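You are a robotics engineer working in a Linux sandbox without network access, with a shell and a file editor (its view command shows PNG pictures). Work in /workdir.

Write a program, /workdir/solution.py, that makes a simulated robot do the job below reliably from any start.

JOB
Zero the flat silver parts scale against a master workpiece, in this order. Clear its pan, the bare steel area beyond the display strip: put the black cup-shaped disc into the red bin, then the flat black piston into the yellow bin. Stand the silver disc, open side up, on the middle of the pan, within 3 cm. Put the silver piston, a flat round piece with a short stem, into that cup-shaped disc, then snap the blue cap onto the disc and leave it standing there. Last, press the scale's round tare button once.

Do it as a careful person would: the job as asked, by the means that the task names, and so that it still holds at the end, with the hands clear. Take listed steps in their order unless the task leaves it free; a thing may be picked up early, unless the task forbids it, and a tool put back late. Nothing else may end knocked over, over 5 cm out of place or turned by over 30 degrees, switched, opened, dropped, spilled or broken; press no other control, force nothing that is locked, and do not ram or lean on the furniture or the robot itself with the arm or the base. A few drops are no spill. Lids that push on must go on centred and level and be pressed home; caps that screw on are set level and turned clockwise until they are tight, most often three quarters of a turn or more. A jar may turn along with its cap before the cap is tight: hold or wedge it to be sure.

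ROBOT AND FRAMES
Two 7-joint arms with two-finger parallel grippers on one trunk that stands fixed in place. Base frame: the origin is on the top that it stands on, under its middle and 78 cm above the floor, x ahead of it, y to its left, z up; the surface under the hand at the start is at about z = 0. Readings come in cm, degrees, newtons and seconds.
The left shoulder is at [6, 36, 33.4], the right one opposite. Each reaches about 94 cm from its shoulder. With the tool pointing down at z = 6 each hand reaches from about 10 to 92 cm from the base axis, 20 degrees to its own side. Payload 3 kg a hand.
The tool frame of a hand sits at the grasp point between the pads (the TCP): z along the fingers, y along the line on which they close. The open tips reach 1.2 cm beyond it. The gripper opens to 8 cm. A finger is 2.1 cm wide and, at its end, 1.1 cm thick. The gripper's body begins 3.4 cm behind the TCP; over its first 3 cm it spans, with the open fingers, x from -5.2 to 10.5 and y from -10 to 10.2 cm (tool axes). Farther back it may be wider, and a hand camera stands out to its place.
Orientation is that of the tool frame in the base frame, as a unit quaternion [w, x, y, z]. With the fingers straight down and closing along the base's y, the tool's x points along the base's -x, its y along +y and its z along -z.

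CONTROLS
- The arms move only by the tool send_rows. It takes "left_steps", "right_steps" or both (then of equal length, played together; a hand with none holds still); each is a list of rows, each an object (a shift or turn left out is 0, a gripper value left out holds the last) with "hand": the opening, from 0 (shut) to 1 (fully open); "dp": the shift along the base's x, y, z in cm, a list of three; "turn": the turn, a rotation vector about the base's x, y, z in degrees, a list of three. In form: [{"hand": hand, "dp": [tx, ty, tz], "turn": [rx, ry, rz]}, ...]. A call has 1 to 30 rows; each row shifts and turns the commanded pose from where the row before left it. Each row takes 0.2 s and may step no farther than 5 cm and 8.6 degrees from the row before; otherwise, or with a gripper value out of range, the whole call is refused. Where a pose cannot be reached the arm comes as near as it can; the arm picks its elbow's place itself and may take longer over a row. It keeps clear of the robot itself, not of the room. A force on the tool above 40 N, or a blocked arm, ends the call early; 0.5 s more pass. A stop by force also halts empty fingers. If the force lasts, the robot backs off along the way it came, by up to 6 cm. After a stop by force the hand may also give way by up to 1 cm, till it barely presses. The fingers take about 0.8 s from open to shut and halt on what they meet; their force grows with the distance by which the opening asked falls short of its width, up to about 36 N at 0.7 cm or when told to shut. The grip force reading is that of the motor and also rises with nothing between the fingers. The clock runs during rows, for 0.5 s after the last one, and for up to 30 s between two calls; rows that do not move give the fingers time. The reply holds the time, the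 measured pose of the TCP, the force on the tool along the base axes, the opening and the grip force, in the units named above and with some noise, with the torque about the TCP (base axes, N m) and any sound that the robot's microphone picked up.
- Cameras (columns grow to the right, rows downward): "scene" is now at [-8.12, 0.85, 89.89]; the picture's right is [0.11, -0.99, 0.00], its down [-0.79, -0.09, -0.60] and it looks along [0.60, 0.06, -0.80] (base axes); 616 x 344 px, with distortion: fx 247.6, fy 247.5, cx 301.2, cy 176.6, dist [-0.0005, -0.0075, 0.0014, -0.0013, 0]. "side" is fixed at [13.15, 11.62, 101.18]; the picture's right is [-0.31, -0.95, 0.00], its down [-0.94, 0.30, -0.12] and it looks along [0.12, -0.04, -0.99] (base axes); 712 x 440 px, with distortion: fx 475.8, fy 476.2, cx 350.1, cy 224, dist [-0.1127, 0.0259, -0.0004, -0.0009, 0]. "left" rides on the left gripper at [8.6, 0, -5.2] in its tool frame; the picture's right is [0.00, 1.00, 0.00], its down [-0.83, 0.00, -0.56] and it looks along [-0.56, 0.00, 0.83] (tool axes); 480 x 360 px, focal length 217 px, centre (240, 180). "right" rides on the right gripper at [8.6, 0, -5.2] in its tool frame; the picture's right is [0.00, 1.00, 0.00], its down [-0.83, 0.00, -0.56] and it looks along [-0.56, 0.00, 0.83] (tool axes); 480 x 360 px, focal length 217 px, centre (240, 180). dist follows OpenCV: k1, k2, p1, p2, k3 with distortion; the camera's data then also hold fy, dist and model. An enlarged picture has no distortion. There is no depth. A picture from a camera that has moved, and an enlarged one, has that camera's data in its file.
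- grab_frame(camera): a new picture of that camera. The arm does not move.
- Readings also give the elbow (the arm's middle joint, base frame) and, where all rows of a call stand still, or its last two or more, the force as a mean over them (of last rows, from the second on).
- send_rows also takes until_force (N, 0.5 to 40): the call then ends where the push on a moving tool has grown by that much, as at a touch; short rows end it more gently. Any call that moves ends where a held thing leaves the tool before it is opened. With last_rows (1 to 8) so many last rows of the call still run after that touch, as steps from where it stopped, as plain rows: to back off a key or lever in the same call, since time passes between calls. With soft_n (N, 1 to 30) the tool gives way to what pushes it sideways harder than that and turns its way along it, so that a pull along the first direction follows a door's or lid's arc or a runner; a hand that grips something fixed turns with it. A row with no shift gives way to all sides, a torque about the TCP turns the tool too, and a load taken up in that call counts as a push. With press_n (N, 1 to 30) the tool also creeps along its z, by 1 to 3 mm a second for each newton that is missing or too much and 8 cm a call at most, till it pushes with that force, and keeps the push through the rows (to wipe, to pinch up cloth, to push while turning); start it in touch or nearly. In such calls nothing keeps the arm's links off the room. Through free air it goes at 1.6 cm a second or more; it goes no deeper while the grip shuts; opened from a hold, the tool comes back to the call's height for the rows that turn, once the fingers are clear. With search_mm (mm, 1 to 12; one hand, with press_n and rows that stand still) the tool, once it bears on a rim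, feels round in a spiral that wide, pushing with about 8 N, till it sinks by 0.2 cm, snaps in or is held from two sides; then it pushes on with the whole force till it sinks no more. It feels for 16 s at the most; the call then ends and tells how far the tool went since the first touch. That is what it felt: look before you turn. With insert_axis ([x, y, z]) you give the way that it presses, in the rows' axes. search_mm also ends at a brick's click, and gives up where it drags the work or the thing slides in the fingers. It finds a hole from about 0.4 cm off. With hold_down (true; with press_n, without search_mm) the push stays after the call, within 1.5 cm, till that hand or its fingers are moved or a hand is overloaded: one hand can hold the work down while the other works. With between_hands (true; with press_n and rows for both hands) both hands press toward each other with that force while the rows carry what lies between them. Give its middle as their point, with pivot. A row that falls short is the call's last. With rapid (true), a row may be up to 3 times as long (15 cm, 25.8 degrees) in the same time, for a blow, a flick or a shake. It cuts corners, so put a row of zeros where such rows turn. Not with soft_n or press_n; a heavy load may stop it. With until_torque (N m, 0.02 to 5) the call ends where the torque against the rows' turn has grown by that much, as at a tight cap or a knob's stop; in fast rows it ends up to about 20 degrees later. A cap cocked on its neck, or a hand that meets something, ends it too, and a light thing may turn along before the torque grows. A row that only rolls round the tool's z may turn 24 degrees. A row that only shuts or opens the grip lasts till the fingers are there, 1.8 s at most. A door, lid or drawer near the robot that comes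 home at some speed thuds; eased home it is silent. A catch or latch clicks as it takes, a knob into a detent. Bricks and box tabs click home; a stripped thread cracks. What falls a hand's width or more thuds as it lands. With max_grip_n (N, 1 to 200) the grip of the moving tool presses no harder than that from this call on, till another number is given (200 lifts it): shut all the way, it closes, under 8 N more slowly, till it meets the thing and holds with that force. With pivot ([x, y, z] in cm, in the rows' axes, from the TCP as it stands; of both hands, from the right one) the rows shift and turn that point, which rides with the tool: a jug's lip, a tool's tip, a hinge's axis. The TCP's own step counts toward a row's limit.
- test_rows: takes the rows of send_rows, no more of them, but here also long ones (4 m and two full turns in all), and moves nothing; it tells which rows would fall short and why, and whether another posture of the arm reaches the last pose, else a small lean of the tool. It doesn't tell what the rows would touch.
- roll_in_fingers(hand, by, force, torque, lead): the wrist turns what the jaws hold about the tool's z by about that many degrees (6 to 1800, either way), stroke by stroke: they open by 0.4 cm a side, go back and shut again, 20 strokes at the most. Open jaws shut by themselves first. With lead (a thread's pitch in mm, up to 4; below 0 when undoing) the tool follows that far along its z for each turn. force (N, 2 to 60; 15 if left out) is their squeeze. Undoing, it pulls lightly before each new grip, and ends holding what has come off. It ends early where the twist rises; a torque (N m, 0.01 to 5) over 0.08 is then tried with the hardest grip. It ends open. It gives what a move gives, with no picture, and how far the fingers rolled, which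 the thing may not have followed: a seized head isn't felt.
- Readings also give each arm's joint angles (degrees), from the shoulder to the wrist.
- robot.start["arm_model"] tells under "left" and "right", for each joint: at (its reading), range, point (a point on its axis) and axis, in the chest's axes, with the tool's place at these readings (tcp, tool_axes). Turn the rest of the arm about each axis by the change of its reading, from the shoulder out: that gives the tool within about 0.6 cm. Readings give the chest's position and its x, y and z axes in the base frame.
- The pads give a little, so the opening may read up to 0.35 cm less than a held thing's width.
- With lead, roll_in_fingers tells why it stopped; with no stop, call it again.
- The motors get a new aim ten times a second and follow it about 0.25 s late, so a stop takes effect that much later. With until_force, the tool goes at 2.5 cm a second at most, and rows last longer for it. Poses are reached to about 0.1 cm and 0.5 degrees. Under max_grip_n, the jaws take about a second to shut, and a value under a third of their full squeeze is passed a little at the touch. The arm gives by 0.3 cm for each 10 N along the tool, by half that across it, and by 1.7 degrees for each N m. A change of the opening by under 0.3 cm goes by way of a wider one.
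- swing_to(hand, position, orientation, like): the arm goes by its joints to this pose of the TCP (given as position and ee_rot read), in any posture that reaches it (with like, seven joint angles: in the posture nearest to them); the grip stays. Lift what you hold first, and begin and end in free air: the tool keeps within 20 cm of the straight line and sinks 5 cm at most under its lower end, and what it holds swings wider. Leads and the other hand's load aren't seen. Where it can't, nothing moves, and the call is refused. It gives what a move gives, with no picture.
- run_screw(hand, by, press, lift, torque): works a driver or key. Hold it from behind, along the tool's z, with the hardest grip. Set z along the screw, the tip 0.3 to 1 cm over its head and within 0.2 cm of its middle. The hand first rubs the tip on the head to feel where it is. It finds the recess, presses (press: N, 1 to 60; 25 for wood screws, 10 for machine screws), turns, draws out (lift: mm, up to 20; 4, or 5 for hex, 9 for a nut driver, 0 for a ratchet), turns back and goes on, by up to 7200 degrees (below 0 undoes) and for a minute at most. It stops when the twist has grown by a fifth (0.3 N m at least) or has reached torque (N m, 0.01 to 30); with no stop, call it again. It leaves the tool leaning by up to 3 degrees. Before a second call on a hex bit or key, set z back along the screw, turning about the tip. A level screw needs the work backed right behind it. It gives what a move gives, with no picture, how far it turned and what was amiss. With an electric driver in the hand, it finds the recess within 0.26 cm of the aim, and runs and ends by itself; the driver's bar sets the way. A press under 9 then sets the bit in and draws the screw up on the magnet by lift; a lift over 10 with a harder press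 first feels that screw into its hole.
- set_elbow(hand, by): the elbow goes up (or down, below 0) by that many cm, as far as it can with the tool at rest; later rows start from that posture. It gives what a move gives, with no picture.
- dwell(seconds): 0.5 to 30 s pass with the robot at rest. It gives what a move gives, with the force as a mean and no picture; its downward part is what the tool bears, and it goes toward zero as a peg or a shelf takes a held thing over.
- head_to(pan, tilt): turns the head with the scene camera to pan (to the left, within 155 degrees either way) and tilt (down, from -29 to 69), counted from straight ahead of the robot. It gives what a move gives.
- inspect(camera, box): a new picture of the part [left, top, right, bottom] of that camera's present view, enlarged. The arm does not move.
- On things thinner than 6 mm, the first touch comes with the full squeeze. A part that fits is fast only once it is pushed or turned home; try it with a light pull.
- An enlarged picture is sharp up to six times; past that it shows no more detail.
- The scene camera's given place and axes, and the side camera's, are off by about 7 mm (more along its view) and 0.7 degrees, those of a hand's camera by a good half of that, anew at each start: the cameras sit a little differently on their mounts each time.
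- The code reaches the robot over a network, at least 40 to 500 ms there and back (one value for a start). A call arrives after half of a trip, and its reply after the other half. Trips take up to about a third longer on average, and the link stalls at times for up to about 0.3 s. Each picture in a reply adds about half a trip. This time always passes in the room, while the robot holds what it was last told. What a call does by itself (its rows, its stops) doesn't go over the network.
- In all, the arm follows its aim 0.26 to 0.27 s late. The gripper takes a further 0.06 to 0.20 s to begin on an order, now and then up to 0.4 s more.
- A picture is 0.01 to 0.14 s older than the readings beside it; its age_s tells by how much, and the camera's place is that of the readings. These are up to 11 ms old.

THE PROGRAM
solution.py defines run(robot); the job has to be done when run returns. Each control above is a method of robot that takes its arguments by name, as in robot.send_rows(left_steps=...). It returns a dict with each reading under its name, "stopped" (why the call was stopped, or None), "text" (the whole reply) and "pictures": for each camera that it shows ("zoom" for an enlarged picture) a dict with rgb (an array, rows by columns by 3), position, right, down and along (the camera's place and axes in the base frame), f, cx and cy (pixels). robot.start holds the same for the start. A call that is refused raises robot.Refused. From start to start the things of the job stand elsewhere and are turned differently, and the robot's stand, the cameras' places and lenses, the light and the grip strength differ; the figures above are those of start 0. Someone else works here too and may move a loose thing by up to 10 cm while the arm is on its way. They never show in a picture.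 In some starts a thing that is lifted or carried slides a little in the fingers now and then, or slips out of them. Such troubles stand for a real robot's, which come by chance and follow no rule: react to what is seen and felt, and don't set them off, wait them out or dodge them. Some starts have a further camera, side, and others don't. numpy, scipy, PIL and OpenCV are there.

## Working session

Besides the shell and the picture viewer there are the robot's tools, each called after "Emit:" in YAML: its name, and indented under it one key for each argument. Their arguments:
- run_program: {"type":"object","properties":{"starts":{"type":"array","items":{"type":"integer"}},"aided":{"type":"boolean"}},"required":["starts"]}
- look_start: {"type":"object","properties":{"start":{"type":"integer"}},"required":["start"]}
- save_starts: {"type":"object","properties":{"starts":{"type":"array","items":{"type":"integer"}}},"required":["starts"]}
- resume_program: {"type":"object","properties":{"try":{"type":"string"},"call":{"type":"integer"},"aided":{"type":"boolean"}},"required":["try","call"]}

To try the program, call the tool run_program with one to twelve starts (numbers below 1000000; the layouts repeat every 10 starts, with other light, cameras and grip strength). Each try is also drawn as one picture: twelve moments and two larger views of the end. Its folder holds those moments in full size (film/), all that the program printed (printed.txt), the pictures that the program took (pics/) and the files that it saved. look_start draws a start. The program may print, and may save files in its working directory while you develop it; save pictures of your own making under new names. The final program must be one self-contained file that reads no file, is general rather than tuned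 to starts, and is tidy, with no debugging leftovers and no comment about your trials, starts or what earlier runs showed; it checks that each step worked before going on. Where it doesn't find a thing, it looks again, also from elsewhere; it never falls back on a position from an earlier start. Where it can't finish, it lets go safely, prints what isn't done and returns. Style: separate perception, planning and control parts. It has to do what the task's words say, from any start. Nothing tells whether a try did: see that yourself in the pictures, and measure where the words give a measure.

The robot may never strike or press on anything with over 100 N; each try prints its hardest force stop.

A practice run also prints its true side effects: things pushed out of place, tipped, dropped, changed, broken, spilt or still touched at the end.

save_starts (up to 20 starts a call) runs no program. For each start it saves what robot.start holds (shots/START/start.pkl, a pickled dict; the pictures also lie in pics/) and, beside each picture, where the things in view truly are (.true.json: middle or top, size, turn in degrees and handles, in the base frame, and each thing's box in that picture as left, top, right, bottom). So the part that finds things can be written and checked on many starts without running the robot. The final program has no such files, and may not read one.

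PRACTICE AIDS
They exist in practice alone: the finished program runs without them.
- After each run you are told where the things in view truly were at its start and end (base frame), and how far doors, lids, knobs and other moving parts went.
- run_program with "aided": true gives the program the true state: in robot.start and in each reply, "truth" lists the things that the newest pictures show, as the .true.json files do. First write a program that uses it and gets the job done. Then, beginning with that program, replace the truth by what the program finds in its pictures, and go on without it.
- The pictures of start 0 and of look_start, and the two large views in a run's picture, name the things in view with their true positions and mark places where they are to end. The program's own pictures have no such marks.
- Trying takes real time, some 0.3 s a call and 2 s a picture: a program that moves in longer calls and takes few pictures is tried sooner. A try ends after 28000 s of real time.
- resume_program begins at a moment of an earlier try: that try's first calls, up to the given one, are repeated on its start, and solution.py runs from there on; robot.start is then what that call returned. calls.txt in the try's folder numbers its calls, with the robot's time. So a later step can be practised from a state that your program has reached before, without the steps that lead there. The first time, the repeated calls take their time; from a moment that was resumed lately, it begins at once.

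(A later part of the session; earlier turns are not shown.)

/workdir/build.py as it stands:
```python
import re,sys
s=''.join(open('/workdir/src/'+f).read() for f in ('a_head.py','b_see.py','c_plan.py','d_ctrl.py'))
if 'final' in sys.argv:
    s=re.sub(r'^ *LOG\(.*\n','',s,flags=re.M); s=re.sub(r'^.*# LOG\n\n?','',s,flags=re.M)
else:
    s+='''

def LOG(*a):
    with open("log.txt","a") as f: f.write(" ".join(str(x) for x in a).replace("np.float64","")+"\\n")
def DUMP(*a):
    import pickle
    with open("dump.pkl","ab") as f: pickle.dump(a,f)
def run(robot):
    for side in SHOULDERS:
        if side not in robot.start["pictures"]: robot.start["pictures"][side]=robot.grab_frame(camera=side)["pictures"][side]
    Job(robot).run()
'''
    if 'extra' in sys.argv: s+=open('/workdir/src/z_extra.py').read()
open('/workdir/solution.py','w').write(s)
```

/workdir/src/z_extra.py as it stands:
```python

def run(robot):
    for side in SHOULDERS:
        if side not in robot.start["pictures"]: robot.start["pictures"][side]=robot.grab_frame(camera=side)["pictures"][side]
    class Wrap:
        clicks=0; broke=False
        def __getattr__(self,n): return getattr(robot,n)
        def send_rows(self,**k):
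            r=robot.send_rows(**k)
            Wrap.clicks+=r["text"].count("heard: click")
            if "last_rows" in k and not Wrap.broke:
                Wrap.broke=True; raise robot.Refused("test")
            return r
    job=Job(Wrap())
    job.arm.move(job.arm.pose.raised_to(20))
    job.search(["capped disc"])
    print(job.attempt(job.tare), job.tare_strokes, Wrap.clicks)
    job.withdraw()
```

Emit:
resume_program:
  try: "068_start186"
  call: 165

```text
start 186: the program crashed; ended at 314 s after 52 calls; force stops 0; side effects: none; picture: runs/073_start186/film.png
truly, at the start (base frame, cm): disc middle [26.9, 1.2, 2.9], turned -35.0 degrees; rejects bin middle [38.2, 29.2, 2.5], turned -23.0 degrees; piston middle [35.4, 6.0, 2.6], turned 106.0 degrees; pistons bin middle [41.5, -18.4, 2.5], turned 107.0 degrees; disc middle [19.7, 17.7, 1.3], turned -88.0 degrees; parts scale pan top [31.8, 6.1, 1.8], turned -90.0 degrees; piston middle [40.5, 10.0, 0.8], turned 0.0 degrees; parts scale tare button middle [23.8, 0.9, 1.9], slid to -0.0 (shut 0.0, open 0.2); disc middle [46.4, 16.1, 16.1], turned 0.0 degrees; pallet plate middle [49.5, 9.8, 13.0], turned 0.0 degrees; emergency stop middle [39.0, 44.9, 8.1], slid to 0.0 (shut 0.0, open 0.8); cap middle [40.5, -6.0, 0.4], turned 0.0 degrees; conveyor stop button middle [33.2, 44.9, 6.0], slid to -0.0 (shut 0.0, open 0.4); conveyor start button middle [33.2, 48.8, 6.0], slid to -0.0 (shut 0.0, open 0.4); belt speed dial middle [34.1, 53.5, 6.4], turned to 0.0 degrees (shut -45.0, open 45.0); main switch middle [39.6, 60.3, 6.4], turned to 90.0 degrees (shut 0.0, open 90.0)
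truly, at the end (base frame, cm): disc middle [39.1, 29.2, 1.4], turned -5.0 degrees; rejects bin middle [38.2, 29.2, 2.5], turned -23.0 degrees; piston middle [41.9, -18.1, 1.1], turned 107.0 degrees; pistons bin middle [41.5, -18.4, 2.5], turned 107.0 degrees; disc middle [32.1, 6.2, 3.1], turned -84.0 degrees; parts scale pan top [31.8, 6.1, 1.8], turned -90.0 degrees; pallet plate middle [49.5, 9.8, 13.0], turned 0.0 degrees; pallet gate middle [37.1, 70.0, 13.5], slid to 0.0 (shut 0.0, open 2.4); disc middle [46.4, 16.1, 16.1], turned 0.0 degrees; destination switch middle [34.3, 60.3, 6.4], turned to -45.0 degrees (shut -45.0, open 45.0); belt speed dial middle [34.1, 53.5, 6.4], turned to 0.0 degrees (shut -45.0, open 45.0); main switch middle [39.6, 60.3, 6.4], turned to 90.0 degrees (shut 0.0, open 90.0); emergency stop middle [39.0, 44.9, 8.1], slid to 0.0 (shut 0.0, open 0.8); conveyor start button middle [33.2, 48.8, 6.0], slid to -0.0 (shut 0.0, open 0.4); conveyor stop button middle [33.2, 44.9, 6.0], slid to -0.0 (shut 0.0, open 0.4); press lever middle [33.5, 95.5, 32.0], turned to -0.0 degrees (shut 0.0, open 90.0)
truly, parts that move: parts scale tare button slides from 0 (shut) to 2 (open) mm: -0 at the start, -0 to -0 on the way, -0 at the end; emergency stop slides from 0 (shut) to 8 (open) mm: 0 at the start, 0 to 0 on the way, 0 at the end; conveyor stop button slides from 0 (shut) to 4 (open) mm: -0 at the start, -0 to -0 on the way, -0 at the end; conveyor start button slides from 0 (shut) to 4 (open) mm: -0 at the start, -0 to -0 on the way, -0 at the end; belt speed dial turns from -45 (shut) to 45 (open) degrees: 0 at the start, 0 to 0 on the way, 0 at the end; main switch turns from 0 (shut) to 90 (open) degrees: 90 at the start, 90 to 90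 on the way, 90 at the end; pallet gate slides from 0 (shut) to 24 (open) mm: 0 at the start, 0 to 0 on the way, 0 at the end; destination switch turns from -45 (shut) to 45 (open) degrees: -45 at the start, -45 to -45 on the way, -45 at the end
Traceback (most recent call last):
  File "solution.py", line 2026, in run
    job.search(["capped disc"])
    ~~~~~~~~~~^^^^^^^^^^^^^^^^^
  File "solution.py", line 1500, in search
    raise Setback(f"cannot find the {', '.join(missing())}")
<run_path>.Setback: cannot find the capped disc
```

```bash
cd /workdir && grep -v "^J " runs/073_start186/log.txt | cut -c1-220; sed -n 433,543p src/b_see.py
```

```text
pallet (39.2,-16.8,0) 0.24
survey (31, 0, 28) (30.4,6.4,0) None {'red': (38.6,29.7,338), 'yellow': (41.9,-18.2,109)} {}
pallet (50.0,10.0,0) 0.62
survey (53, 4, 36) (30.4,6.4,0) (50.0,10.0,0) {'red': (38.9,29.1,336), 'yellow': (42.1,-18.0,107)} {}
survey (38, 20, 30) (30.4,6.5,0) (50.0,10.0,0) {'red': (38.5,29.5,338), 'yellow': (42.1,-18.0,107)} {}
survey (38, -18, 30) (30.4,6.5,1) (50.0,10.0,0) {'red': (38.5,29.5,338), 'yellow': (42.0,-18.1,108)} {}
survey (24, 0, 26) (30.4,6.3,0) (50.0,10.0,0) {'red': (38.8,29.8,339), 'yellow': (42.2,-18.3,108)} {}
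survey (40, 4, 38) (30.5,6.5,0) (50.0,10.0,0) {'red': (38.9,29.7,337), 'yellow': (42.2,-18.2,107)} {}
survey (60, -6, 38) (30.5,6.5,0) (50.0,10.0,0) {'red': (38.9,29.7,337), 'yellow': (41.9,-17.9,108)} {}
class World:
    """What has been seen so far."""

    def __init__(self):
        self.scale = None
        self.pallet = None
        self.bins = {}          # colour: Place
        self.parts = {}         # name: its foot or, if it has tipped, the place under its waist
        self.tipped = {}        # name: axis
        self.unreached = []     # (side, pose) where an arm has fallen short
        self.taken = []         # places where something unseen stands
        self.misleading = []    # camera places from which a fixture wrongly seemed to have moved

    def floor(self, points):
        """The height of what a thing would stand on there."""
        return SCALE_TOP * self.scale.covers(points, SCALE_HALF) + BIN_FLOOR * self.in_bins(points)

    def in_bins(self, points):
        return np.any([place.covers(points, BIN_HALF) for place in self.bins.values()], axis=0)

    def pan_middle(self):
        return self.scale.point(PAN_MIDDLE, SCALE_TOP)

    def parts_at(self, point):
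        """The parts that stand on, under or over a point."""
        return [name for name, foot in self.parts.items() if flat_distance(foot, point) < SHAPES[name].radius]

    def screens(self, foot, eye):
        """Point sets round what stands between an eye and the part at this place."""
        things = [SHAPES[name].hull(other) for name, other in self.parts.items() if name not in self.parts_at(foot)]
        if foot[2] < SCALE_TOP / 2:
            things.append(np.array([self.scale.point(p, SCALE_TOP) for p in oblong(SCALE_HALF, SCALE_CORNER)[::10]]))
        toward = (eye - foot) * [1, 1, 0] / flat_distance(eye, foot) ** 2
        things = [points[np.abs((points - foot) @ toward - 0.45) < 0.45] for points in things]
        return [points for points in things if len(points) > 2]

    def fixtures(self):
        return {"scale": self.scale, "conveyor": self.pallet,
                "red bin": self.bins.get("red"), "yellow bin": self.bins.get("yellow")}

    def missing(self):
        return [name for name, place in self.fixtures().items() if place is None]

    def note_fixtures(self, views, centre):
        """Take the scale, the pallet and the bins from a survey, as far as it shows them well."""
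        scale, score = find_scale(views, centre, 26)
        if score > (0.55 if self.scale else 0.45):
            self.scale = scale
        if not self.pallet:
            pallet, score = find_pallet(views, (centre[0] + 10, centre[1]), (26, 34))
            LOG("pallet", pallet, round(score, 2))
            self.pallet = pallet if score > 0.36 else None
        for colour in ("red", "yellow"):
            place, share = find_bin(views[0], colour, centre, (30, 50))
            if share > (0.95 if colour in self.bins else 0.8):
                self.bins[colour] = place

    def follow_bins(self, view):
        """Keep up with the bins in a passing view. Gives the colours of those that have left their place."""
        gone = []
        for colour, old in self.bins.items():
            grid = Grid(old.middle, 9, 0.4)
            there = level_colour(view, grid, colour, (0.0, BIN_LOW_END))[old.covers(grid.points(), BIN_HALF, -1.2)]
            if np.mean(there != 0) > 0.15:
                place, share = find_bin(view, colour, old.middle, 21)
                LOG("follow", colour, place, round(share, 2), np.mean(there < 0).round(2))
                if share > 0.9 and flat_distance(view.origin, place.middle) < view.origin[2]:
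                    self.bins[colour] = place
                elif np.mean(there < 0) > 0.2:
                    gone.append(colour)
        return gone

    def follow_scale(self, view):
        """Keep up with the scale in a passing view; tells whether it seems to have left its place."""
        old = self.scale
        there, score_there = find_scale([view], old.middle, 0.6, [old.yaw])
        _, score = find_scale([view], old.middle, 12, old.yaw + np.arange(-24, 25, 4))
        LOG("scale", there, round(score_there, 2), round(score, 2))
        if score_there > 0.5:
            self.scale = there
        return score > max(score_there + 0.06, 0.3)

    def forget(self, name):
        self.tipped.pop(name, None)
        return self.parts.pop(name, None)

    def join_parts(self):
        """From now on the silver disc, the piston in it and the cap on it are one thing."""
        if "silver disc" in self.parts:
            self.parts["capped disc"] = self.parts["silver disc"]
        for name in ("silver disc", "silver piston", "blue cap"):
            self.forget(name)

    def candidates(self, views, name, shape, centre):
        """Places where a survey seems to show the part in this shape, the likeliest first."""
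        grid, pan, found = Grid(centre, (25, 33), 0.1), Grid(self.scale.middle, 12, 0.1), []
        for area, floor in ((grid, 0.0), (pan, SCALE_TOP)):
            if floor and shape.colour != "black" and not {"black disc", "black piston"} <= set(self.parts):
                continue
            points = area.points()
            scores = round_scores(views, shape, area, floor) - 0.2 * self.in_bins(points)
            scores[self.scale.covers(points, SCALE_HALF) != bool(floor)] = -1
            others = {**self.parts, "tare button": self.scale.point(TARE_BUTTON)}
            for other, foot in others.items():
                if other != name:
                    scores[np.linalg.norm((points - foot)[..., :2], axis=-1) < SHAPES[other].radius + 0.6] = -1
            bonus = 0.15 * (shape.colour == "black" and floor > 0)
            found += [(score + bonus, np.array([x, y, floor])) for score, x, y in peaks(area, scores, 0.36)]
        return [foot for _, foot in sorted(found, key=lambda item: -item[0])]
```

```bash
cd /workdir && sed -i 's/    job.search(\["capped disc"\])/    job.world.parts.update({"black disc":np.array([39.1,29.2,.3]),"black piston":np.array([41.9,-18.1,.3])}); job.search(["capped disc"])/' src/z_extra.py && python build.py extra
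```

```text
(no output)
```

Emit:
resume_program:
  try: "068_start186"
  call: 165

```text
start 186: the program ran to its end; ended at 370 s after 62 calls; force stops 0; side effects: none; picture: runs/074_start186/film.png
truly, at the start (base frame, cm): disc middle [26.9, 1.2, 2.9], turned -35.0 degrees; rejects bin middle [38.2, 29.2, 2.5], turned -23.0 degrees; piston middle [35.4, 6.0, 2.6], turned 106.0 degrees; pistons bin middle [41.5, -18.4, 2.5], turned 107.0 degrees; disc middle [19.7, 17.7, 1.3], turned -88.0 degrees; parts scale pan top [31.8, 6.1, 1.8], turned -90.0 degrees; piston middle [40.5, 10.0, 0.8], turned 0.0 degrees; parts scale tare button middle [23.8, 0.9, 1.9], slid to -0.0 (shut 0.0, open 0.2); disc middle [46.4, 16.1, 16.1], turned 0.0 degrees; pallet plate middle [49.5, 9.8, 13.0], turned 0.0 degrees; emergency stop middle [39.0, 44.9, 8.1], slid to 0.0 (shut 0.0, open 0.8); cap middle [40.5, -6.0, 0.4], turned 0.0 degrees; conveyor stop button middle [33.2, 44.9, 6.0], slid to -0.0 (shut 0.0, open 0.4); conveyor start button middle [33.2, 48.8, 6.0], slid to -0.0 (shut 0.0, open 0.4); belt speed dial middle [34.1, 53.5, 6.4], turned to 0.0 degrees (shut -45.0, open 45.0); main switch middle [39.6, 60.3, 6.4], turned to 90.0 degrees (shut 0.0, open 90.0)
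truly, at the end (base frame, cm): disc middle [39.1, 29.2, 1.4], turned -5.0 degrees; rejects bin middle [38.2, 29.2, 2.5], turned -23.0 degrees; piston middle [41.9, -18.1, 1.1], turned 107.0 degrees; pistons bin middle [41.5, -18.4, 2.5], turned 107.0 degrees; disc middle [32.1, 6.2, 3.1], turned -84.0 degrees; parts scale pan top [31.8, 6.1, 1.8], turned -90.0 degrees; parts scale tare button middle [23.8, 0.9, 1.9], slid to -0.0 (shut 0.0, open 0.2); pallet gate middle [37.1, 70.0, 13.5], slid to 0.0 (shut 0.0, open 2.4); destination switch middle [34.3, 60.3, 6.4], turned to -45.0 degrees (shut -45.0, open 45.0); belt speed dial middle [34.1, 53.5, 6.4], turned to 0.0 degrees (shut -45.0, open 45.0); main switch middle [39.6, 60.3, 6.4], turned to 90.0 degrees (shut 0.0, open 90.0); emergency stop middle [39.0, 44.9, 8.1], slid to 0.0 (shut 0.0, open 0.8); conveyor start button middle [33.2, 48.8, 6.0], slid to -0.0 (shut 0.0, open 0.4); conveyor stop button middle [33.2, 44.9, 6.0], slid to -0.0 (shut 0.0, open 0.4); press lever middle [33.5, 95.5, 32.0], turned to -0.0 degrees (shut 0.0, open 90.0); disc tray middle [16.5, 60.0, 0.8], turned 0.0 degrees
truly, parts that move: parts scale tare button slides from 0 (shut) to 2 (open) mm: -0 at the start, -0 to -0 on the way, -0 at the end; emergency stop slides from 0 (shut) to 8 (open) mm: 0 at the start, 0 to 0 on the way, 0 at the end; conveyor stop button slides from 0 (shut) to 4 (open) mm: -0 at the start, -0 to -0 on the way, -0 at the end; conveyor start button slides from 0 (shut) to 4 (open) mm: -0 at the start, -0 to -0 on the way, -0 at the end; belt speed dial turns from -45 (shut) to 45 (open) degrees: 0 at the start, 0 to 0 on the way, 0 at the end; main switch turns from 0 (shut) to 90 (open) degrees: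 90 at the start, 90 to 90 on the way, 90 at the end; pallet gate slides from 0 (shut) to 24 (open) mm: 0 at the start, 0 to 0 on the way, 0 at the end; destination switch turns from -45 (shut) to 45 (open) degrees: -45 at the start, -45 to -45 on the way, -45 at the end
Setback: a move was refused (test).
True 1 1
```

```bash
cd /workdir && python build.py final && python dev/lint.py solution.py; grep -n "LOG\|DUMP\|open(\|truth\|pickle\|traceback\|sleep" solution.py; awk 'length>120' solution.py | wc -l; wc -l solution.py; cp solution.py dev/final_075.py; rm -rf dev/src_075; cp -r src dev/src_075; n=$(grep -n "^# Perception" solution.py | cut -d: -f1); sed -n "$((n-8)),$((n+425))p" solution.py
```

```text
no docstring: ['__init__', 'refine', 'misfits', '__init__', '__init__', 'merit']
0
1965 solution.py
    def local(self, points):
        return (points - self.middle) @ turned(self.yaw)

    def covers(self, points, half, margin=0.0):
        return (np.abs(self.local(points)[..., :2]) <= np.add(half, margin)).all(-1)


# ======================================================================================
# Perception
# ======================================================================================

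class View:
    """A picture without distortion, with its camera. `mount` corrects the camera's given pose
    (shift and rotation vector in its own axes); `hidden` are point sets whose hulls block the view."""

    def __init__(self, picture, mount=np.zeros(6), hidden=()):
        self.picture = picture
        self.rgb = picture["rgb"]
        u, _, vt = np.linalg.svd(np.column_stack([picture[k] for k in ("right", "down", "along")]))
        self.origin = picture["position"] + u @ vt @ mount[:3]
        self.axes = u @ vt @ Rotation.from_rotvec(mount[3:]).as_matrix()
        self.focal = picture["f"]
        self.centre = np.array([picture["cx"], picture["cy"]]) - 0.5
        self.mount, self.hidden = mount, hidden
        self._clear = None

    def behind(self, screens):
        """The same view with more of it hidden."""
        return View(self.picture, self.mount, [*self.hidden, *screens])

    def coarsened(self, point, pixels_per_cm):
        """The same view with no more than so many pixels to the cm at a point."""
        factor = min(pixels_per_cm / self.pixels_per_cm(point), 1)
        rgb = cv2.resize(self.rgb, None, fx=factor, fy=factor, interpolation=cv2.INTER_AREA)
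        lens = {key: factor * self.picture[key] for key in ("f", "cx", "cy")}
        return View({**self.picture, **lens, "rgb": rgb}, self.mount, self.hidden)

    def project(self, points):
        local = np.tensordot(np.asarray(points, float) - self.origin, self.axes, 1)
        return self.centre + self.focal * local[..., :2] / np.maximum(local[..., 2:], 0.1)

    def pixels_per_cm(self, point):
        return self.focal / np.linalg.norm(point - self.origin)

    def clear(self):
        """Zero where the picture is hidden, else one."""
        if self._clear is None:
            self._clear = np.ones(self.rgb.shape[:2], np.float32)
            for corners in self.hidden:
                hull = cv2.convexHull(self.project(corners).round().astype(np.int32))
                cv2.fillConvexPoly(self._clear, hull, 0)
            self._clear = cv2.erode(self._clear, np.ones((5, 5)), borderValue=0)
        return self._clear

    def sample(self, image, points):
        pixels = np.atleast_2d(self.project(points)).astype(np.float32)
        values = cv2.remap(image, pixels[..., 0], pixels[..., 1], cv2.INTER_LINEAR)
        return values.reshape(np.shape(points)[:-1] + image.shape[2:])

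    def sees(self, points):
        return self.sample(self.clear(), points) > 0.99


class Grid:
    """A level raster; its rows run along x and its columns along y."""

    def __init__(self, centre, half, step):
        self.step = step
        self.x, self.y = (np.arange(c - h, c + h + step / 2, step)
                          for c, h in zip(centre, np.broadcast_to(half, 2)))

    def points(self, z=0.0):
        return np.stack(np.broadcast_arrays(self.x[:, None], self.y[None], z), -1)

    def peak(self, scores):
        i, j = np.unravel_index(np.argmax(scores), scores.shape)
        return float(scores[i, j]), self.x[i], self.y[j]


def edge_field(image, blur):
    """Per pixel, the edge's strength (saturating at one) along twice the angle of its normal."""
    smooth = cv2.GaussianBlur(np.sqrt(image.astype(np.float32) + 4), (0, 0), blur)
    across = cv2.Sobel(smooth, cv2.CV_32F, 1, 0, scale=blur / 8)
    down = cv2.Sobel(smooth, cv2.CV_32F, 0, 1, scale=blur / 8)
    aa, dd, ad = (across ** 2).sum(-1), (down ** 2).sum(-1), (across * down).sum(-1)
    strength = np.sqrt(aa + dd)
    return np.dstack([aa - dd, 2 * ad]) / (strength * (strength + 0.25) + 1e-6)[..., None]


def level_edges(views, grid, z):
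    """The edge field that the views show on the level z; sharper views count for more."""
    points = grid.points(z)
    total, weight = np.zeros(points.shape[:2] + (2,), np.float32), np.zeros(points.shape[:2], np.float32)
    for view in views:
        seen = cv2.erode(view.sees(points).astype(np.float32), np.ones((5, 5))) * view.focal ** 2
        if seen.any():
            rows, columns = (np.flatnonzero(seen.any(axis)) for axis in (1, 0))
            part = np.s_[max(rows[0] - 2, 0):rows[-1] + 3, max(columns[0] - 2, 0):columns[-1] + 3]
            shrink = view.pixels_per_cm(points[rows[len(rows) // 2], columns[len(columns) // 2]]) * grid.step
            image = cv2.GaussianBlur(view.rgb, (0, 0), shrink / 2) if shrink > 1.3 else view.rgb
            total[part] += edge_field(view.sample(image, points[part]), 0.9) * seen[part][..., None]
            weight += seen
    return total / np.maximum(weight, 1)[..., None]


def outline_match(field, grid, outlines, yaw=0.0):
    """For each cell, how well the weighted closed outlines fit the edge field when centred there."""
    reach = int(max(np.linalg.norm(line, axis=1).max() for line, _ in outlines) / grid.step) + 2
    kernel = np.zeros((2 * reach + 1, 2 * reach + 1), np.complex64)
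    for line, weight in outlines:
        cells = line @ turned(yaw)[:2, :2].T / grid.step + reach
        tangent = (np.roll(cells, -1, 0) - np.roll(cells, 1, 0)) @ [1j, 1]
        np.add.at(kernel, tuple(cells.round().astype(int).T), -(tangent / abs(tangent)) ** 2 * weight / len(line))
    return correlate(field[..., 0] + 1j * field[..., 1], kernel, "same", "fft").real


def best_place(grid, yaws, scores_at):
    """The place with the best score of all the yaws, and that score."""
    (score, x, y), yaw = max((grid.peak(scores_at(yaw)), yaw) for yaw in yaws)
    return Place(x, y, yaw), score


def descend(cost, start, steps, tolerance):
    """Minimise a cost by the simplex method."""
    start = np.asarray(start, float)
    simplex = np.vstack([start, start + np.diag(steps)])
    return minimize(cost, start, method="Nelder-Mead",
                    options=dict(initial_simplex=simplex, xatol=tolerance, fatol=np.inf, maxfev=600))


SCALE_OUTLINES = [(oblong(SCALE_HALF, SCALE_CORNER), 0.6), (oblong(DISPLAY_HALF, 0, DISPLAY), 0.25),
                  (circle(SHAPES["tare button"].radius, TARE_BUTTON), 0.15)]


def find_scale(views, centre, reach, yaws=range(-180, 180, 4)):
    """The likeliest place of the scale within `reach` of a centre, and its score."""
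    for step in (0.25, 0.1):
        grid = Grid(centre, reach + 12, step)
        field = level_edges(views, grid, SCALE_TOP)
        within = np.hypot(grid.x[:, None] - centre[0], grid.y - centre[1]) <= reach
        place, score = best_place(grid, yaws, lambda yaw: within * outline_match(field, grid, SCALE_OUTLINES, yaw))
        centre, reach, yaws = place.middle, 0.6, place.yaw + np.arange(-3, 3.5)
    return place, score


def find_pallet(views, centre, half):
    """The likeliest place of the pallet on the conveyor, and its score."""
    outlines = [(oblong(PALLET_HALF), 0.5)]
    outlines += [(circle(PALLET_HOLE_RADIUS, np.multiply(PALLET_HOLE, signs)), 0.125)
                 for signs in itertools.product((-1, 1), repeat=2)]
    grid = Grid(centre, half, 0.25)
    field = level_edges(views, grid, PALLET_TOP)
    return best_place(grid, range(-12, 13, 2), lambda yaw: outline_match(field, grid, outlines, yaw))


def colour_mask(rgb, colour):
    """One where the picture has the colour, else zero."""
    hue, saturation, value = cv2.split(cv2.cvtColor(cv2.GaussianBlur(rgb, (0, 0), 0.8), cv2.COLOR_RGB2HSV))
    middle, spread, least = {"red": (0, 22, 70), "yellow": (48, 17, 80), "blue": (200, 25, 60)}[colour]
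    off = np.abs((2.0 * hue - middle + 180) % 360 - 180)
    return ((off < spread) & (saturation > least) & (value > 22)).astype(np.float32)


def filled(mask):
    """The mask without its gaps, holes and bays."""
    closed = cv2.morphologyEx(mask, cv2.MORPH_CLOSE, np.ones((7, 7))).astype(np.uint8)
    outlines, _ = cv2.findContours(closed, cv2.RETR_EXTERNAL, cv2.CHAIN_APPROX_SIMPLE)
    for outline in outlines:
        cv2.fillConvexPoly(closed, cv2.convexHull(outline), 1)
    return closed.astype(np.float32)


def level_colour(view, grid, colour, levels):
    """One where the view shows the colour on all levels, minus one where it does not, else zero."""
    mask, has, lacks = filled(colour_mask(view.rgb, colour)), False, False
    for z in levels:
        seen, coloured = view.sees(grid.points(z)), view.sample(mask, grid.points(z)) > 0.5
        has, lacks = has | (seen & coloured), lacks | (seen & ~coloured)
    return np.where(lacks, -1, has).astype(np.float32)


def bin_outline(view, place):
    """Where in the picture a bin at this place would be; its low end is at its +x."""
    profile = ((-BIN_HALF[0], 0), (-BIN_HALF[0], BIN_TOP), (BIN_SLOPE_START, BIN_TOP),
               (BIN_HALF[0], BIN_LOW_END), (BIN_HALF[0], 0))
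    corners = np.array([(x, y, z) for x, z in profile for y in (-BIN_HALF[1], BIN_HALF[1])])
    pixels = view.project(corners @ turned(place.yaw).T + place.middle)
    hull = cv2.convexHull(np.round(16 * np.clip(pixels, -2000, 2000)).astype(np.int32))
    return cv2.fillConvexPoly(np.zeros(view.rgb.shape[:2], np.uint8), hull, 1, cv2.LINE_8, 4) > 0


def find_bin(view, colour, centre, half):
    """The bin's place, and the share of it that the picture bears out."""
    grid = Grid(centre, half, 0.4)
    field = level_colour(view, grid, colour, (0.0, BIN_LOW_END))
    cells = Grid((0, 0), 11.2, grid.step).points()

    def scores_at(yaw):
        inside, near = (Place(0, 0, yaw).covers(cells, BIN_HALF, margin) for margin in (0, 1.5))
        return correlate(field, (2.0 * inside - near).astype(np.float32), "same", "fft")

    rough, _ = best_place(grid, np.arange(0.1, 180, 6), scores_at)
    votes = (2 * filled(colour_mask(view.rgb, colour)) - 1) * view.clear()
    fits = [descend(lambda p: -votes[bin_outline(view, Place(*p))].sum(), [rough.x, rough.y, yaw], [1, 1, 6], 0.05)
            for yaw in (rough.yaw, rough.yaw + 180)]
    place = Place(*min(fits, key=lambda fit: fit.fun).x)
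    return place, float(field[place.covers(grid.points(), BIN_HALF, -0.5)].sum() * grid.step ** 2
                        / (4 * np.prod(np.subtract(BIN_HALF, 0.5))))


def black_thing_in_bin(view, place):
    """The place of a black thing that lies in the bin, whichever way up, or None. Shadows keep the bin's colour."""
    grid = Grid(place.middle, 9, 0.1)
    points = grid.points(BIN_FLOOR + 0.8)
    rgb = view.sample(cv2.GaussianBlur(view.rgb, (0, 0), 1.2), points).astype(float)
    past_walls = points + (view.origin - points) * (BIN_LOW_END - points[..., 2:]) / (view.origin[2] - points[..., 2:])
    inside = place.covers(points, BIN_HALF, -0.3) & place.covers(past_walls, BIN_HALF, -0.3) & view.sees(points)
    value = rgb.max(-1)
    black = inside & (rgb.min(-1) > 0.55 * value) & (value * inside.sum() < value[inside].sum())
    blobs = cv2.connectedComponents(cv2.morphologyEx(black.astype(np.uint8), cv2.MORPH_OPEN, np.ones((8, 8))))[1]
    largest = max((blobs == k for k in range(1, blobs.max() + 1)), key=np.sum, default=blobs > 0)
    return grid.points(BIN_FLOOR)[largest].mean(0) if largest.sum() * grid.step ** 2 > 2.0 else None


def round_scores(views, shape, grid, floor):
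    """For each cell, how much it looks as if the shape stood there on the level `floor`."""
    scores = 0
    for z in {mark[1] for mark in shape.marks}:
        outlines = [(circle(radius), weight) for radius, height, weight in shape.marks if height == z]
        field = level_edges(views, grid, floor + z)
        scores = scores + cv2.dilate(outline_match(field, grid, outlines), np.ones((3, 3)))
    if shape.colour == "blue":
        blue = level_colour(views[0], grid, "blue", (floor + shape.height,))
        scores = scores + 0.3 * (cv2.blur(blue, (int(shape.radius / grid.step),) * 2) - 1)
    return scores


def peaks(grid, scores, least, apart=2.0, most=4):
    """The best few places of a score map, as (score, x, y)."""
    scores, found = scores.copy(), []
    while len(found) < most and scores.max() > least:
        found.append(grid.peak(cv2.blur(scores, (3, 3))))
        scores[np.hypot(grid.x[:, None] - found[-1][1], grid.y - found[-1][2]) < apart] = -1
    return found


@dataclass(frozen=True)
class Sighting:
    """A round thing as fitted to one picture."""
    foot: np.ndarray
    axis: np.ndarray
    score: float

    @property
    def tilt(self):
        return float(np.degrees(np.arccos(np.clip(self.axis[2], -1, 1))))


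def frame_about(axis):
    """A rotation matrix whose third column is the axis."""
    return Rotation.align_vectors([axis], [UP])[0].as_matrix()


def visible_edges(view, shape, foot, frame):
    """Points of the shape's edges, with their tangents, that neither it nor the fingers hide."""
    unit = np.column_stack([circle(1.0), np.zeros(120)])
    points = np.vstack([unit[::1 if radius > 1 else 2] * radius + z * UP for radius, z in shape.edges])
    tangents, eye = np.cross(UP, points), (view.origin - foot) @ frame
    if shape.flanks:
        for (_, outer, bottom, top), side in itertools.product(shape.solids, (-1, 1)):
            angle = np.arctan2(eye[1], eye[0]) + side * np.arccos(min(outer / np.hypot(*eye[:2]), 1))
            line = [(outer * np.cos(angle), outer * np.sin(angle), z) for z in np.arange(bottom, top, 0.07)]
            points, tangents = np.vstack([points, line]), np.vstack([tangents, [UP] * len(line)])
    sight = eye - points
    sight /= np.linalg.norm(sight, axis=1)[:, None]
    probes = points[:, None] + np.arange(0.15, 4, 0.1)[:, None] * sight[:, None]
    radius, z = np.hypot(probes[..., 0], probes[..., 1]), probes[..., 2]
    shown = view.sees(foot + points @ frame.T)
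    for inner, outer, bottom, top in shape.solids:
        shown &= ~((radius > inner + 0.04) & (radius < outer - 0.04) & (z > bottom) & (z < top - 0.04)).any(1)
    return points[shown], tangents[shown]


def edge_pixels(view, points, tangents, foot, frame):
    """Where edge points fall in the picture, and twice the angle of their normals as complex numbers."""
    pixels = view.project(foot + np.stack([points, points + 0.01 * tangents]) @ frame.T)
    normals = -((pixels[1] - pixels[0]) @ [1, 1j]) ** 2
    return pixels[0], normals / (np.abs(normals) + 1e-12)


def rough_places(view, shape, foot, frame, slack, depth):
    """The best few places within `slack` across the line of sight and `depth` along it, each with its support."""
    ray = foot + shape.face[1] * frame[:, 2] - view.origin
    scale, distance = view.focal / (ray @ view.axes[:, 2]), np.linalg.norm(ray)
    field = edge_field(view.rgb, max(0.025 * scale, 0.8)) @ np.array([1, 1j], np.complex64)
    points, tangents = visible_edges(view, shape, foot, frame)
    rows, columns = (np.arange(n) - n // 2 for n in field.shape)
    within = np.hypot(rows[:, None], columns) < slack * scale
    found, count = [], int(np.ceil(depth / distance / 0.015))
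    for stretch in 0.015 * np.arange(-count, count + 1):
        pixels, normals = edge_pixels(view, points, tangents, foot + stretch * ray, frame)
        kernel = np.zeros_like(field)
        np.add.at(kernel, tuple(np.clip(pixels[:, ::-1].round(), 0, np.array(field.shape) - 1).astype(int).T), normals)
        scores = np.where(within, correlate(field, kernel, "same", "fft").real, -np.inf)
        i, j = np.unravel_index(np.argmax(scores), scores.shape)
        across = view.axes[:, :2] @ [columns[j], rows[i]] / scale
        seen = (ray + across) * ray[2] / (ray + across)[2] if depth == 0 else (ray + across) * (1 + stretch)
        found.append((scores[i, j] - 0.1 * len(points), foot + seen - ray))
    return sorted(found, key=lambda item: -item[0])[:3]


def fit_round(view, shape, foot, axis=UP, slack=1.0, depth=0.0, tilts=()):
    """Fit the shape's edges to a close picture, starting within `slack` of `foot`. Without `depth`
    it keeps its height. It may turn about the axes in `tilts`."""
    foot, frame = np.asarray(foot, float), frame_about(axis)
    ray = foot + shape.face[1] * frame[:, 2] - view.origin
    shifts = frame_about(ray).T * [[1], [1], [0.5 * np.linalg.norm(ray) / shape.radius]] if depth else np.eye(3)[:2]
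    tilts = np.array(tilts, float).reshape(-1, 3) / shape.radius
    blurs = (0.024, 0.013)
    fields = [edge_field(view.rgb, max(blur * view.pixels_per_cm(foot), 0.8)) for blur in blurs]

    def refine(start):
        def posed(values):
            axes = Rotation.from_rotvec(values[len(shifts):] @ tilts).as_matrix() @ frame
            return start + values[:len(shifts)] @ shifts + shape.face[1] * (frame - axes)[:, 2], axes

        def misfit(values):
            pixels, normals = edge_pixels(view, points, tangents, *posed(values))
            edges = cv2.remap(field, pixels[None].astype(np.float32), None, cv2.INTER_LINEAR)[0]
            return -np.mean(edges[:, 0] * normals.real + edges[:, 1] * normals.imag)

        best = np.zeros(len(shifts) + len(tilts))
        for blur, field in zip(blurs, fields):
            points, tangents = visible_edges(view, shape, *posed(best))
            if len(points) < 40:
                return Sighting(foot, axis, 0.0)
            best = descend(misfit, best, np.full(len(best), blur), 0.002).x
        place, axes = posed(best)
        return Sighting(place, axes[:, 2], -misfit(best))

    if len(visible_edges(view, shape, foot, frame)[0]) < 40:
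        return Sighting(foot, axis, 0.0)
    starts = rough_places(view, shape, foot, frame, slack, depth)
    return max((refine(start) for _, start in starts), key=lambda seen: seen.score)


def rough_poses(view, shape, place, slack):
    """The best few unlike guesses, as (foot, axis), at how a shape lies within `slack` of a place."""
    coarse, guesses, unlike = view.coarsened(place, 12), [], []
    for tilt in np.radians(np.arange(0, 181, 12)):
        for heading in np.linspace(0, 2 * np.pi, int(30 * np.sin(tilt)) + 1, endpoint=False):
            axis = np.array([np.sin(tilt) * np.cos(heading), np.sin(tilt) * np.sin(heading), np.cos(tilt)])
            support, foot = rough_places(coarse, shape, shape.lying_foot(place, axis), frame_about(axis), slack, 0)[0]
            guesses.append((support, foot, axis))
    for _, foot, axis in sorted(guesses, key=lambda guess: -guess[0]):
        if len(unlike) < 6 and all(axis @ other < 0.95 for _, other in unlike):
            unlike.append((foot, axis))
    return unlike


def fit_any_way(views, shape, place, slack):
    """Fit a shape that lies near a place, whichever way up, so that it explains most edges in all the views.
    The sighting's foot is the place under its waist, and its score that of the view that shows it least."""
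    def fit(view, pixels_per_cm, place, axis):
        foot, tilts = shape.lying_foot(place, axis), frame_about(axis).T[:2]
        seen = fit_round(view.coarsened(foot, pixels_per_cm), shape, foot, axis, slack=0.3, tilts=tilts)
        return replace(seen, foot=np.r_[(seen.foot + shape.waist * seen.axis)[:2], place[2]])

    def edges(view, seen):
        return len(visible_edges(view, shape, shape.lying_foot(seen.foot, seen.axis), frame_about(seen.axis))[0])

    results = []
    for first in views:
        for foot, axis in rough_poses(first, shape, place, slack):
            seen = Sighting(np.r_[(foot + shape.waist * axis)[:2], place[2]], axis, 0.0)
            for pixels_per_cm in (12, 20, 30):
                seen = fit(first, pixels_per_cm, seen.foot, seen.axis)
            fits = [fit(view, 30, seen.foot, seen.axis) for view in views]
            support = sum((each.score - 0.2) * edges(view, each) for view, each in zip(views, fits))
            results.append((support, replace(seen, score=min(each.score for each in fits))))
    return max(results, key=lambda result: result[0])[1]


def settled(view, shape, sighting, floor):
    """The sighting's foot, slid along the line of sight until it stands on the level `floor`."""
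    ray = sighting.foot + shape.face[1] * UP - view.origin
    return sighting.foot + ray * (floor - sighting.foot[2]) / ray[2]


def has_its_colour(view, shape, foot):
    """Whether the upper face of the thing there has the shape's colour. Against the shiny pan,
    black and silver cannot be told apart."""
    def ring(radius, z):
        return foot + np.column_stack([circle(radius), np.full(120, z)])

    face, around, brightness = ring(*shape.face), ring(shape.radius + 0.9, 0), view.rgb.max(-1)
    if np.median(view.sample(brightness, face)) < 0.68 * np.median(view.sample(brightness, around)):
        colour = "black"
    else:
        colour = "blue" if view.sample(colour_mask(view.rgb, "blue"), face).mean() > 0.7 else "silver"
    return colour == shape.colour or (foot[2] > 0 and shape.colour != "blue")


def fit_mount(looks, height):
    """A hand camera's mount error from looks at one still point of known height.
    Each look is the picture and the point in the camera's axes. Also gives each look's misfit."""
    def misfits(values):
        errors = []
        for picture, seen in looks:
            view = View(picture, values[:6])
            error = (np.r_[values[6:], height] - view.origin) @ view.axes - seen
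            errors.append(error @ frame_about(seen) * [1, 1, 0.1])
        return np.array(errors)

    first = View(looks[0][0])
    prior = 0.01 / np.array([0.5, 0.5, 0.5, 0.008, 0.008, 0.008])
    fit = least_squares(lambda values: np.r_[misfits(values).ravel(), values[:6] * prior],
                        np.r_[np.zeros(6), (first.origin + first.axes @ looks[0][1])[:2]],
                        loss="soft_l1", f_scale=0.015, x_scale=[1, 1, 1, 0.05, 0.05, 0.05, 1, 1])
    return fit.x[:6], np.linalg.norm(misfits(fit.x), axis=1)


def display_reads_zero(view, scale):
    """Whether the display shows two signs of which the first is a ring: '0 g'."""
    grid = Grid(DISPLAY, np.subtract(DISPLAY_HALF, 0.2), 0.025)
    points = grid.points(SCALE_TOP)[::-1, ::-1] @ turned(scale.yaw).T + scale.middle
    grey = view.sample(cv2.cvtColor(view.rgb, cv2.COLOR_RGB2GRAY), points)
    shade = cv2.morphologyEx(cv2.GaussianBlur(grey, (0, 0), 1), cv2.MORPH_BLACKHAT, np.ones((21, 21)))
    _, ink = cv2.threshold(shade, 0, 255, cv2.THRESH_OTSU)
    contours, links = cv2.findContours(ink, cv2.RETR_CCOMP, cv2.CHAIN_APPROX_SIMPLE)
    boxes = [cv2.boundingRect(contour) for contour in contours]
    signs = sorted((box[0], k) for k, box in enumerate(boxes) if links[0, k, 3] < 0 and box[3] * grid.step > 0.8)
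    if len(signs) != 2:
        return False
```

Emit:
run_program:
  starts: [191,192,193,194,195,196,197,198,199,200,201,202]

```text
start 191: the program ran to its end; ended at 416 s after 234 calls; force stops 0; side effects: none; picture: runs/075_start191/film.png
truly, at the start (base frame, cm): disc middle [26.0, -6.3, 2.9], turned 133.0 degrees; rejects bin middle [30.3, 30.7, 2.5], turned 11.0 degrees; piston middle [30.8, 4.4, 2.6], turned 67.0 degrees; pistons bin middle [35.9, -24.0, 2.5], turned -4.0 degrees; disc middle [24.5, 16.5, 1.3], turned -167.0 degrees; parts scale pan top [28.3, -0.5, 1.8], turned -90.0 degrees; piston middle [39.4, 4.1, 0.8], turned -43.0 degrees; parts scale tare button middle [20.3, -5.7, 1.9], slid to -0.0 (shut 0.0, open 0.2); disc middle [51.4, 16.1, 16.1], turned 0.0 degrees; pallet plate middle [54.5, 9.8, 13.0], turned 0.0 degrees; emergency stop middle [44.0, 44.9, 8.1], slid to 0.0 (shut 0.0, open 0.8); cap middle [37.0, -12.5, 0.4], turned 0.0 degrees; conveyor stop button middle [38.2, 44.9, 6.0], slid to -0.0 (shut 0.0, open 0.4); conveyor start button middle [38.2, 48.8, 6.0], slid to -0.0 (shut 0.0, open 0.4); belt speed dial middle [39.1, 53.5, 6.4], turned to 0.0 degrees (shut -45.0, open 45.0); parts scale middle [26.5, -0.5, 0.9], turned -90.0 degrees
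truly, at the end (base frame, cm): disc middle [30.2, 29.9, 1.4], turned 154.0 degrees; rejects bin middle [30.3, 30.7, 2.5], turned 11.0 degrees; piston middle [35.6, -24.1, 1.1], turned 71.0 degrees; pistons bin middle [35.9, -24.0, 2.5], turned -4.0 degrees; disc middle [28.4, -0.6, 3.1], turned -163.0 degrees; parts scale pan top [28.3, -0.5, 1.8], turned -90.0 degrees; piston middle [28.4, -0.5, 3.1], turned -43.0 degrees; parts scale tare button middle [20.3, -5.7, 1.9], slid to -0.0 (shut 0.0, open 0.2); pallet gate middle [42.1, 70.0, 13.5], slid to 0.0 (shut 0.0, open 2.4); belt speed dial middle [39.1, 53.5, 6.4], turned to 0.0 degrees (shut -45.0, open 45.0); destination switch middle [39.3, 60.3, 6.4], turned to -45.0 degrees (shut -45.0, open 45.0); conveyor start button middle [38.2, 48.8, 6.0], slid to -0.0 (shut 0.0, open 0.4); main switch middle [44.6, 60.3, 6.4], turned to 90.0 degrees (shut 0.0, open 90.0); emergency stop middle [44.0, 44.9, 8.1], slid to 0.0 (shut 0.0, open 0.8); conveyor stop button middle [38.2, 44.9, 6.0], slid to -0.0 (shut 0.0, open 0.4); press lever middle [38.5, 95.5, 32.0], turned to -0.0 degrees (shut 0.0, open 90.0)
truly, parts that move: parts scale tare button slides from 0 (shut) to 2 (open) mm: -0 at the start, -0 to -0 on the way, -0 at the end; emergency stop slides from 0 (shut) to 8 (open) mm: 0 at the start, 0 to 0 on the way, 0 at the end; conveyor stop button slides from 0 (shut) to 4 (open) mm: -0 at the start, -0 to -0 on the way, -0 at the end; conveyor start button slides from 0 (shut) to 4 (open) mm: -0 at the start, -0 to -0 on the way, -0 at the end; belt speed dial turns from -45 (shut) to 45 (open) degrees: 0 at the start, 0 to 0 on the way, 0 at the end; main switch turns from 0 (shut) to 90 (open) degrees: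 90 at the start, 90 to 90 on the way, 90 at the end; pallet gate slides from 0 (shut) to 24 (open) mm: 0 at the start, 0 to 0 on the way, 0 at the end; destination switch turns from -45 (shut) to 45 (open) degrees: -45 at the start, -45 to -45 on the way, -45 at the end
Setback: the black piston was no longer under the fingers.
Done.

start 192: the program ran to its end; ended at 430 s after 243 calls; force stops 0; side effects: none; picture: runs/075_start192/film.png
truly, at the start (base frame, cm): disc middle [26.4, -9.1, 2.9], turned 82.0 degrees; rejects bin middle [28.5, 18.9, 2.5], turned -75.0 degrees; piston middle [24.3, -2.6, 2.6], turned -93.0 degrees; pistons bin middle [39.5, -29.2, 2.5], turned 172.0 degrees; disc middle [15.5, 9.5, 1.3], turned 166.0 degrees; parts scale pan top [23.3, -4.8, 1.8], turned -90.0 degrees; piston middle [35.5, -1.4, 0.8], turned -10.0 degrees; parts scale tare button middle [15.3, -10.0, 1.9], slid to -0.0 (shut 0.0, open 0.2); disc middle [46.4, 11.1, 16.1], turned 0.0 degrees; pallet plate middle [49.5, 4.8, 13.0], turned 0.0 degrees; emergency stop middle [39.0, 39.9, 8.1], slid to 0.0 (shut 0.0, open 0.8); cap middle [32.0, -16.8, 0.4], turned 0.0 degrees; conveyor stop button middle [33.2, 39.9, 6.0], slid to -0.0 (shut 0.0, open 0.4); pallet plate middle [104.4, 36.4, 13.0], turned 0.0 degrees
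truly, at the end (base frame, cm): disc middle [23.1, 14.8, 1.4], turned 63.0 degrees; rejects bin middle [23.2, 14.8, 2.5], turned -72.0 degrees; piston middle [39.0, -29.4, 1.1], turned -90.0 degrees; pistons bin middle [39.5, -29.2, 2.5], turned 172.0 degrees; disc middle [23.3, -4.2, 3.1], turned 70.0 degrees; parts scale pan top [23.3, -4.8, 1.8], turned -90.0 degrees; piston middle [23.4, -4.2, 3.1], turned 40.0 degrees; parts scale tare button middle [15.3, -10.0, 1.9], slid to -0.0 (shut 0.0, open 0.2); pallet gate middle [37.1, 65.0, 13.5], slid to 0.0 (shut 0.0, open 2.4); press lever middle [33.5, 90.5, 32.0], turned to -0.0 degrees (shut 0.0, open 90.0); destination switch middle [34.3, 55.3, 6.4], turned to -45.0 degrees (shut -45.0, open 45.0); main switch middle [39.6, 55.3, 6.4], turned to 90.0 degrees (shut 0.0, open 90.0); belt speed dial middle [34.1, 48.5, 6.4], turned to 0.0 degrees (shut -45.0, open 45.0); emergency stop middle [39.0, 39.9, 8.1], slid to 0.0 (shut 0.0, open 0.8); conveyor start button middle [33.2, 43.8, 6.0], slid to -0.0 (shut 0.0, open 0.4); conveyor stop button middle [33.2, 39.9, 6.0], slid to -0.0 (shut 0.0, open 0.4)
truly, parts that move: parts scale tare button slides from 0 (shut) to 2 (open) mm: -0 at the start, -0 to -0 on the way, -0 at the end; emergency stop slides from 0 (shut) to 8 (open) mm: 0 at the start, 0 to 0 on the way, 0 at the end; conveyor stop button slides from 0 (shut) to 4 (open) mm: -0 at the start, -0 to -0 on the way, -0 at the end; pallet gate slides from 0 (shut) to 24 (open) mm: 0 at the start, 0 to 0 on the way, 0 at the end; press lever turns from 0 (shut) to 90 (open) degrees: -0 at the start, -0 to -0 on the way, -0 at the end; destination switch turns from -45 (shut) to 45 (open) degrees: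 -45 at the start, -45 to -45 on the way, -45 at the end; main switch turns from 0 (shut) to 90 (open) degrees: 90 at the start, 90 to 90 on the way, 90 at the end; belt speed dial turns from -45 (shut) to 45 (open) degrees: 0 at the start, 0 to 0 on the way, 0 at the end
Setback: the silver disc slipped out of the fingers.
Done.

start 193: the program ran to its end; ended at 334 s after 181 calls; force stops 0; side effects: none; picture: runs/075_start193/film.png
truly, at the start (base frame, cm): disc middle [25.1, 2.6, 2.9], turned -81.0 degrees; rejects bin middle [26.4, 27.0, 2.5], turned -171.0 degrees; piston middle [23.5, 10.1, 2.6], turned 99.0 degrees; pistons bin middle [40.6, -28.5, 2.5], turned 78.0 degrees; disc middle [17.5, 17.0, 1.3], turned 0.0 degrees; parts scale pan top [20.8, 6.1, 1.8], turned -90.0 degrees; piston middle [36.9, 4.2, 0.8], turned -70.0 degrees; parts scale tare button middle [12.8, 0.9, 1.9], slid to -0.0 (shut 0.0, open 0.2); disc middle [46.4, 16.1, 16.1], turned 0.0 degrees; emergency stop middle [39.0, 44.9, 8.1], slid to 0.0 (shut 0.0, open 0.8); pallet plate middle [49.5, 9.8, 13.0], turned 0.0 degrees; conveyor stop button middle [33.2, 44.9, 6.0], slid to -0.0 (shut 0.0, open 0.4); conveyor start button middle [33.2, 48.8, 6.0], slid to -0.0 (shut 0.0, open 0.4); belt speed dial middle [34.1, 53.5, 6.4], turned to 0.0 degrees (shut -45.0, open 45.0); main switch middle [39.6, 60.3, 6.4], turned to 90.0 degrees (shut 0.0, open 90.0); destination switch middle [34.3, 60.3, 6.4], turned to -45.0 degrees (shut -45.0, open 45.0)
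truly, at the end (base frame, cm): disc middle [26.4, 26.9, 1.4], turned -41.0 degrees; rejects bin middle [26.4, 27.0, 2.5], turned -171.0 degrees; piston middle [40.7, -28.2, 1.1], turned 50.0 degrees; pistons bin middle [40.6, -28.5, 2.5], turned 78.0 degrees; disc middle [20.7, 5.5, 3.1], turned 0.0 degrees; parts scale pan top [20.8, 6.1, 1.8], turned -90.0 degrees; piston middle [20.7, 5.6, 3.1], turned -59.0 degrees; parts scale tare button middle [12.8, 0.9, 1.9], slid to -0.0 (shut 0.0, open 0.2); pallet gate middle [37.1, 70.0, 13.5], slid to 0.0 (shut 0.0, open 2.4); belt speed dial middle [34.1, 53.5, 6.4], turned to 0.0 degrees (shut -45.0, open 45.0); destination switch middle [34.3, 60.3, 6.4], turned to -45.0 degrees (shut -45.0, open 45.0); main switch middle [39.6, 60.3, 6.4], turned to 90.0 degrees (shut 0.0, open 90.0); emergency stop middle [39.0, 44.9, 8.1], slid to 0.0 (shut 0.0, open 0.8); conveyor start button middle [33.2, 48.8, 6.0], slid to -0.0 (shut 0.0, open 0.4); conveyor stop button middle [33.2, 44.9, 6.0], slid to -0.0 (shut 0.0, open 0.4); press lever middle [33.5, 95.5, 32.0], turned to -0.0 degrees (shut 0.0, open 90.0)
truly, parts that move: parts scale tare button slides from 0 (shut) to 2 (open) mm: -0 at the start, -0 to -0 on the way, -0 at the end; emergency stop slides from 0 (shut) to 8 (open) mm: 0 at the start, 0 to 0 on the way, 0 at the end; conveyor stop button slides from 0 (shut) to 4 (open) mm: -0 at the start, -0 to -0 on the way, -0 at the end; conveyor start button slides from 0 (shut) to 4 (open) mm: -0 at the start, -0 to -0 on the way, -0 at the end; belt speed dial turns from -45 (shut) to 45 (open) degrees: 0 at the start, 0 to 0 on the way, 0 at the end; main switch turns from 0 (shut) to 90 (open) degrees: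 90 at the start, 90 to 90 on the way, 90 at the end; destination switch turns from -45 (shut) to 45 (open) degrees: -45 at the start, -45 to -45 on the way, -45 at the end; pallet gate slides from 0 (shut) to 24 (open) mm: 0 at the start, 0 to 0 on the way, 0 at the end
Done.

start 194: the program ran to its end; ended at 310 s after 180 calls; force stops 0; side effects: none; picture: runs/075_start194/film.png
truly, at the start (base frame, cm): disc middle [21.8, 0.5, 2.9], turned -160.0 degrees; rejects bin middle [32.3, 23.0, 2.5], turned -165.0 degrees; piston middle [18.1, 7.2, 2.6], turned 32.0 degrees; pistons bin middle [38.4, -29.0, 2.5], turned -23.0 degrees; disc middle [16.5, 18.2, 1.3], turned -55.0 degrees; parts scale pan top [23.3, 5.5, 1.8], turned -90.0 degrees; piston middle [35.9, 7.1, 0.8], turned -166.0 degrees; parts scale tare button middle [15.3, 0.3, 1.9], slid to -0.0 (shut 0.0, open 0.2); pallet plate middle [49.5, 4.8, 13.0], turned 0.0 degrees; disc middle [46.4, 11.1, 16.1], turned 0.0 degrees; emergency stop middle [39.0, 39.9, 8.1], slid to 0.0 (shut 0.0, open 0.8); main switch middle [39.6, 55.3, 6.4], turned to 90.0 degrees (shut 0.0, open 90.0); conveyor stop button middle [33.2, 39.9, 6.0], slid to -0.0 (shut 0.0, open 0.4); conveyor start button middle [33.2, 43.8, 6.0], slid to -0.0 (shut 0.0, open 0.4); belt speed dial middle [34.1, 48.5, 6.4], turned to 0.0 degrees (shut -45.0, open 45.0); cap middle [32.0, -6.6, 0.4], turned 0.0 degrees
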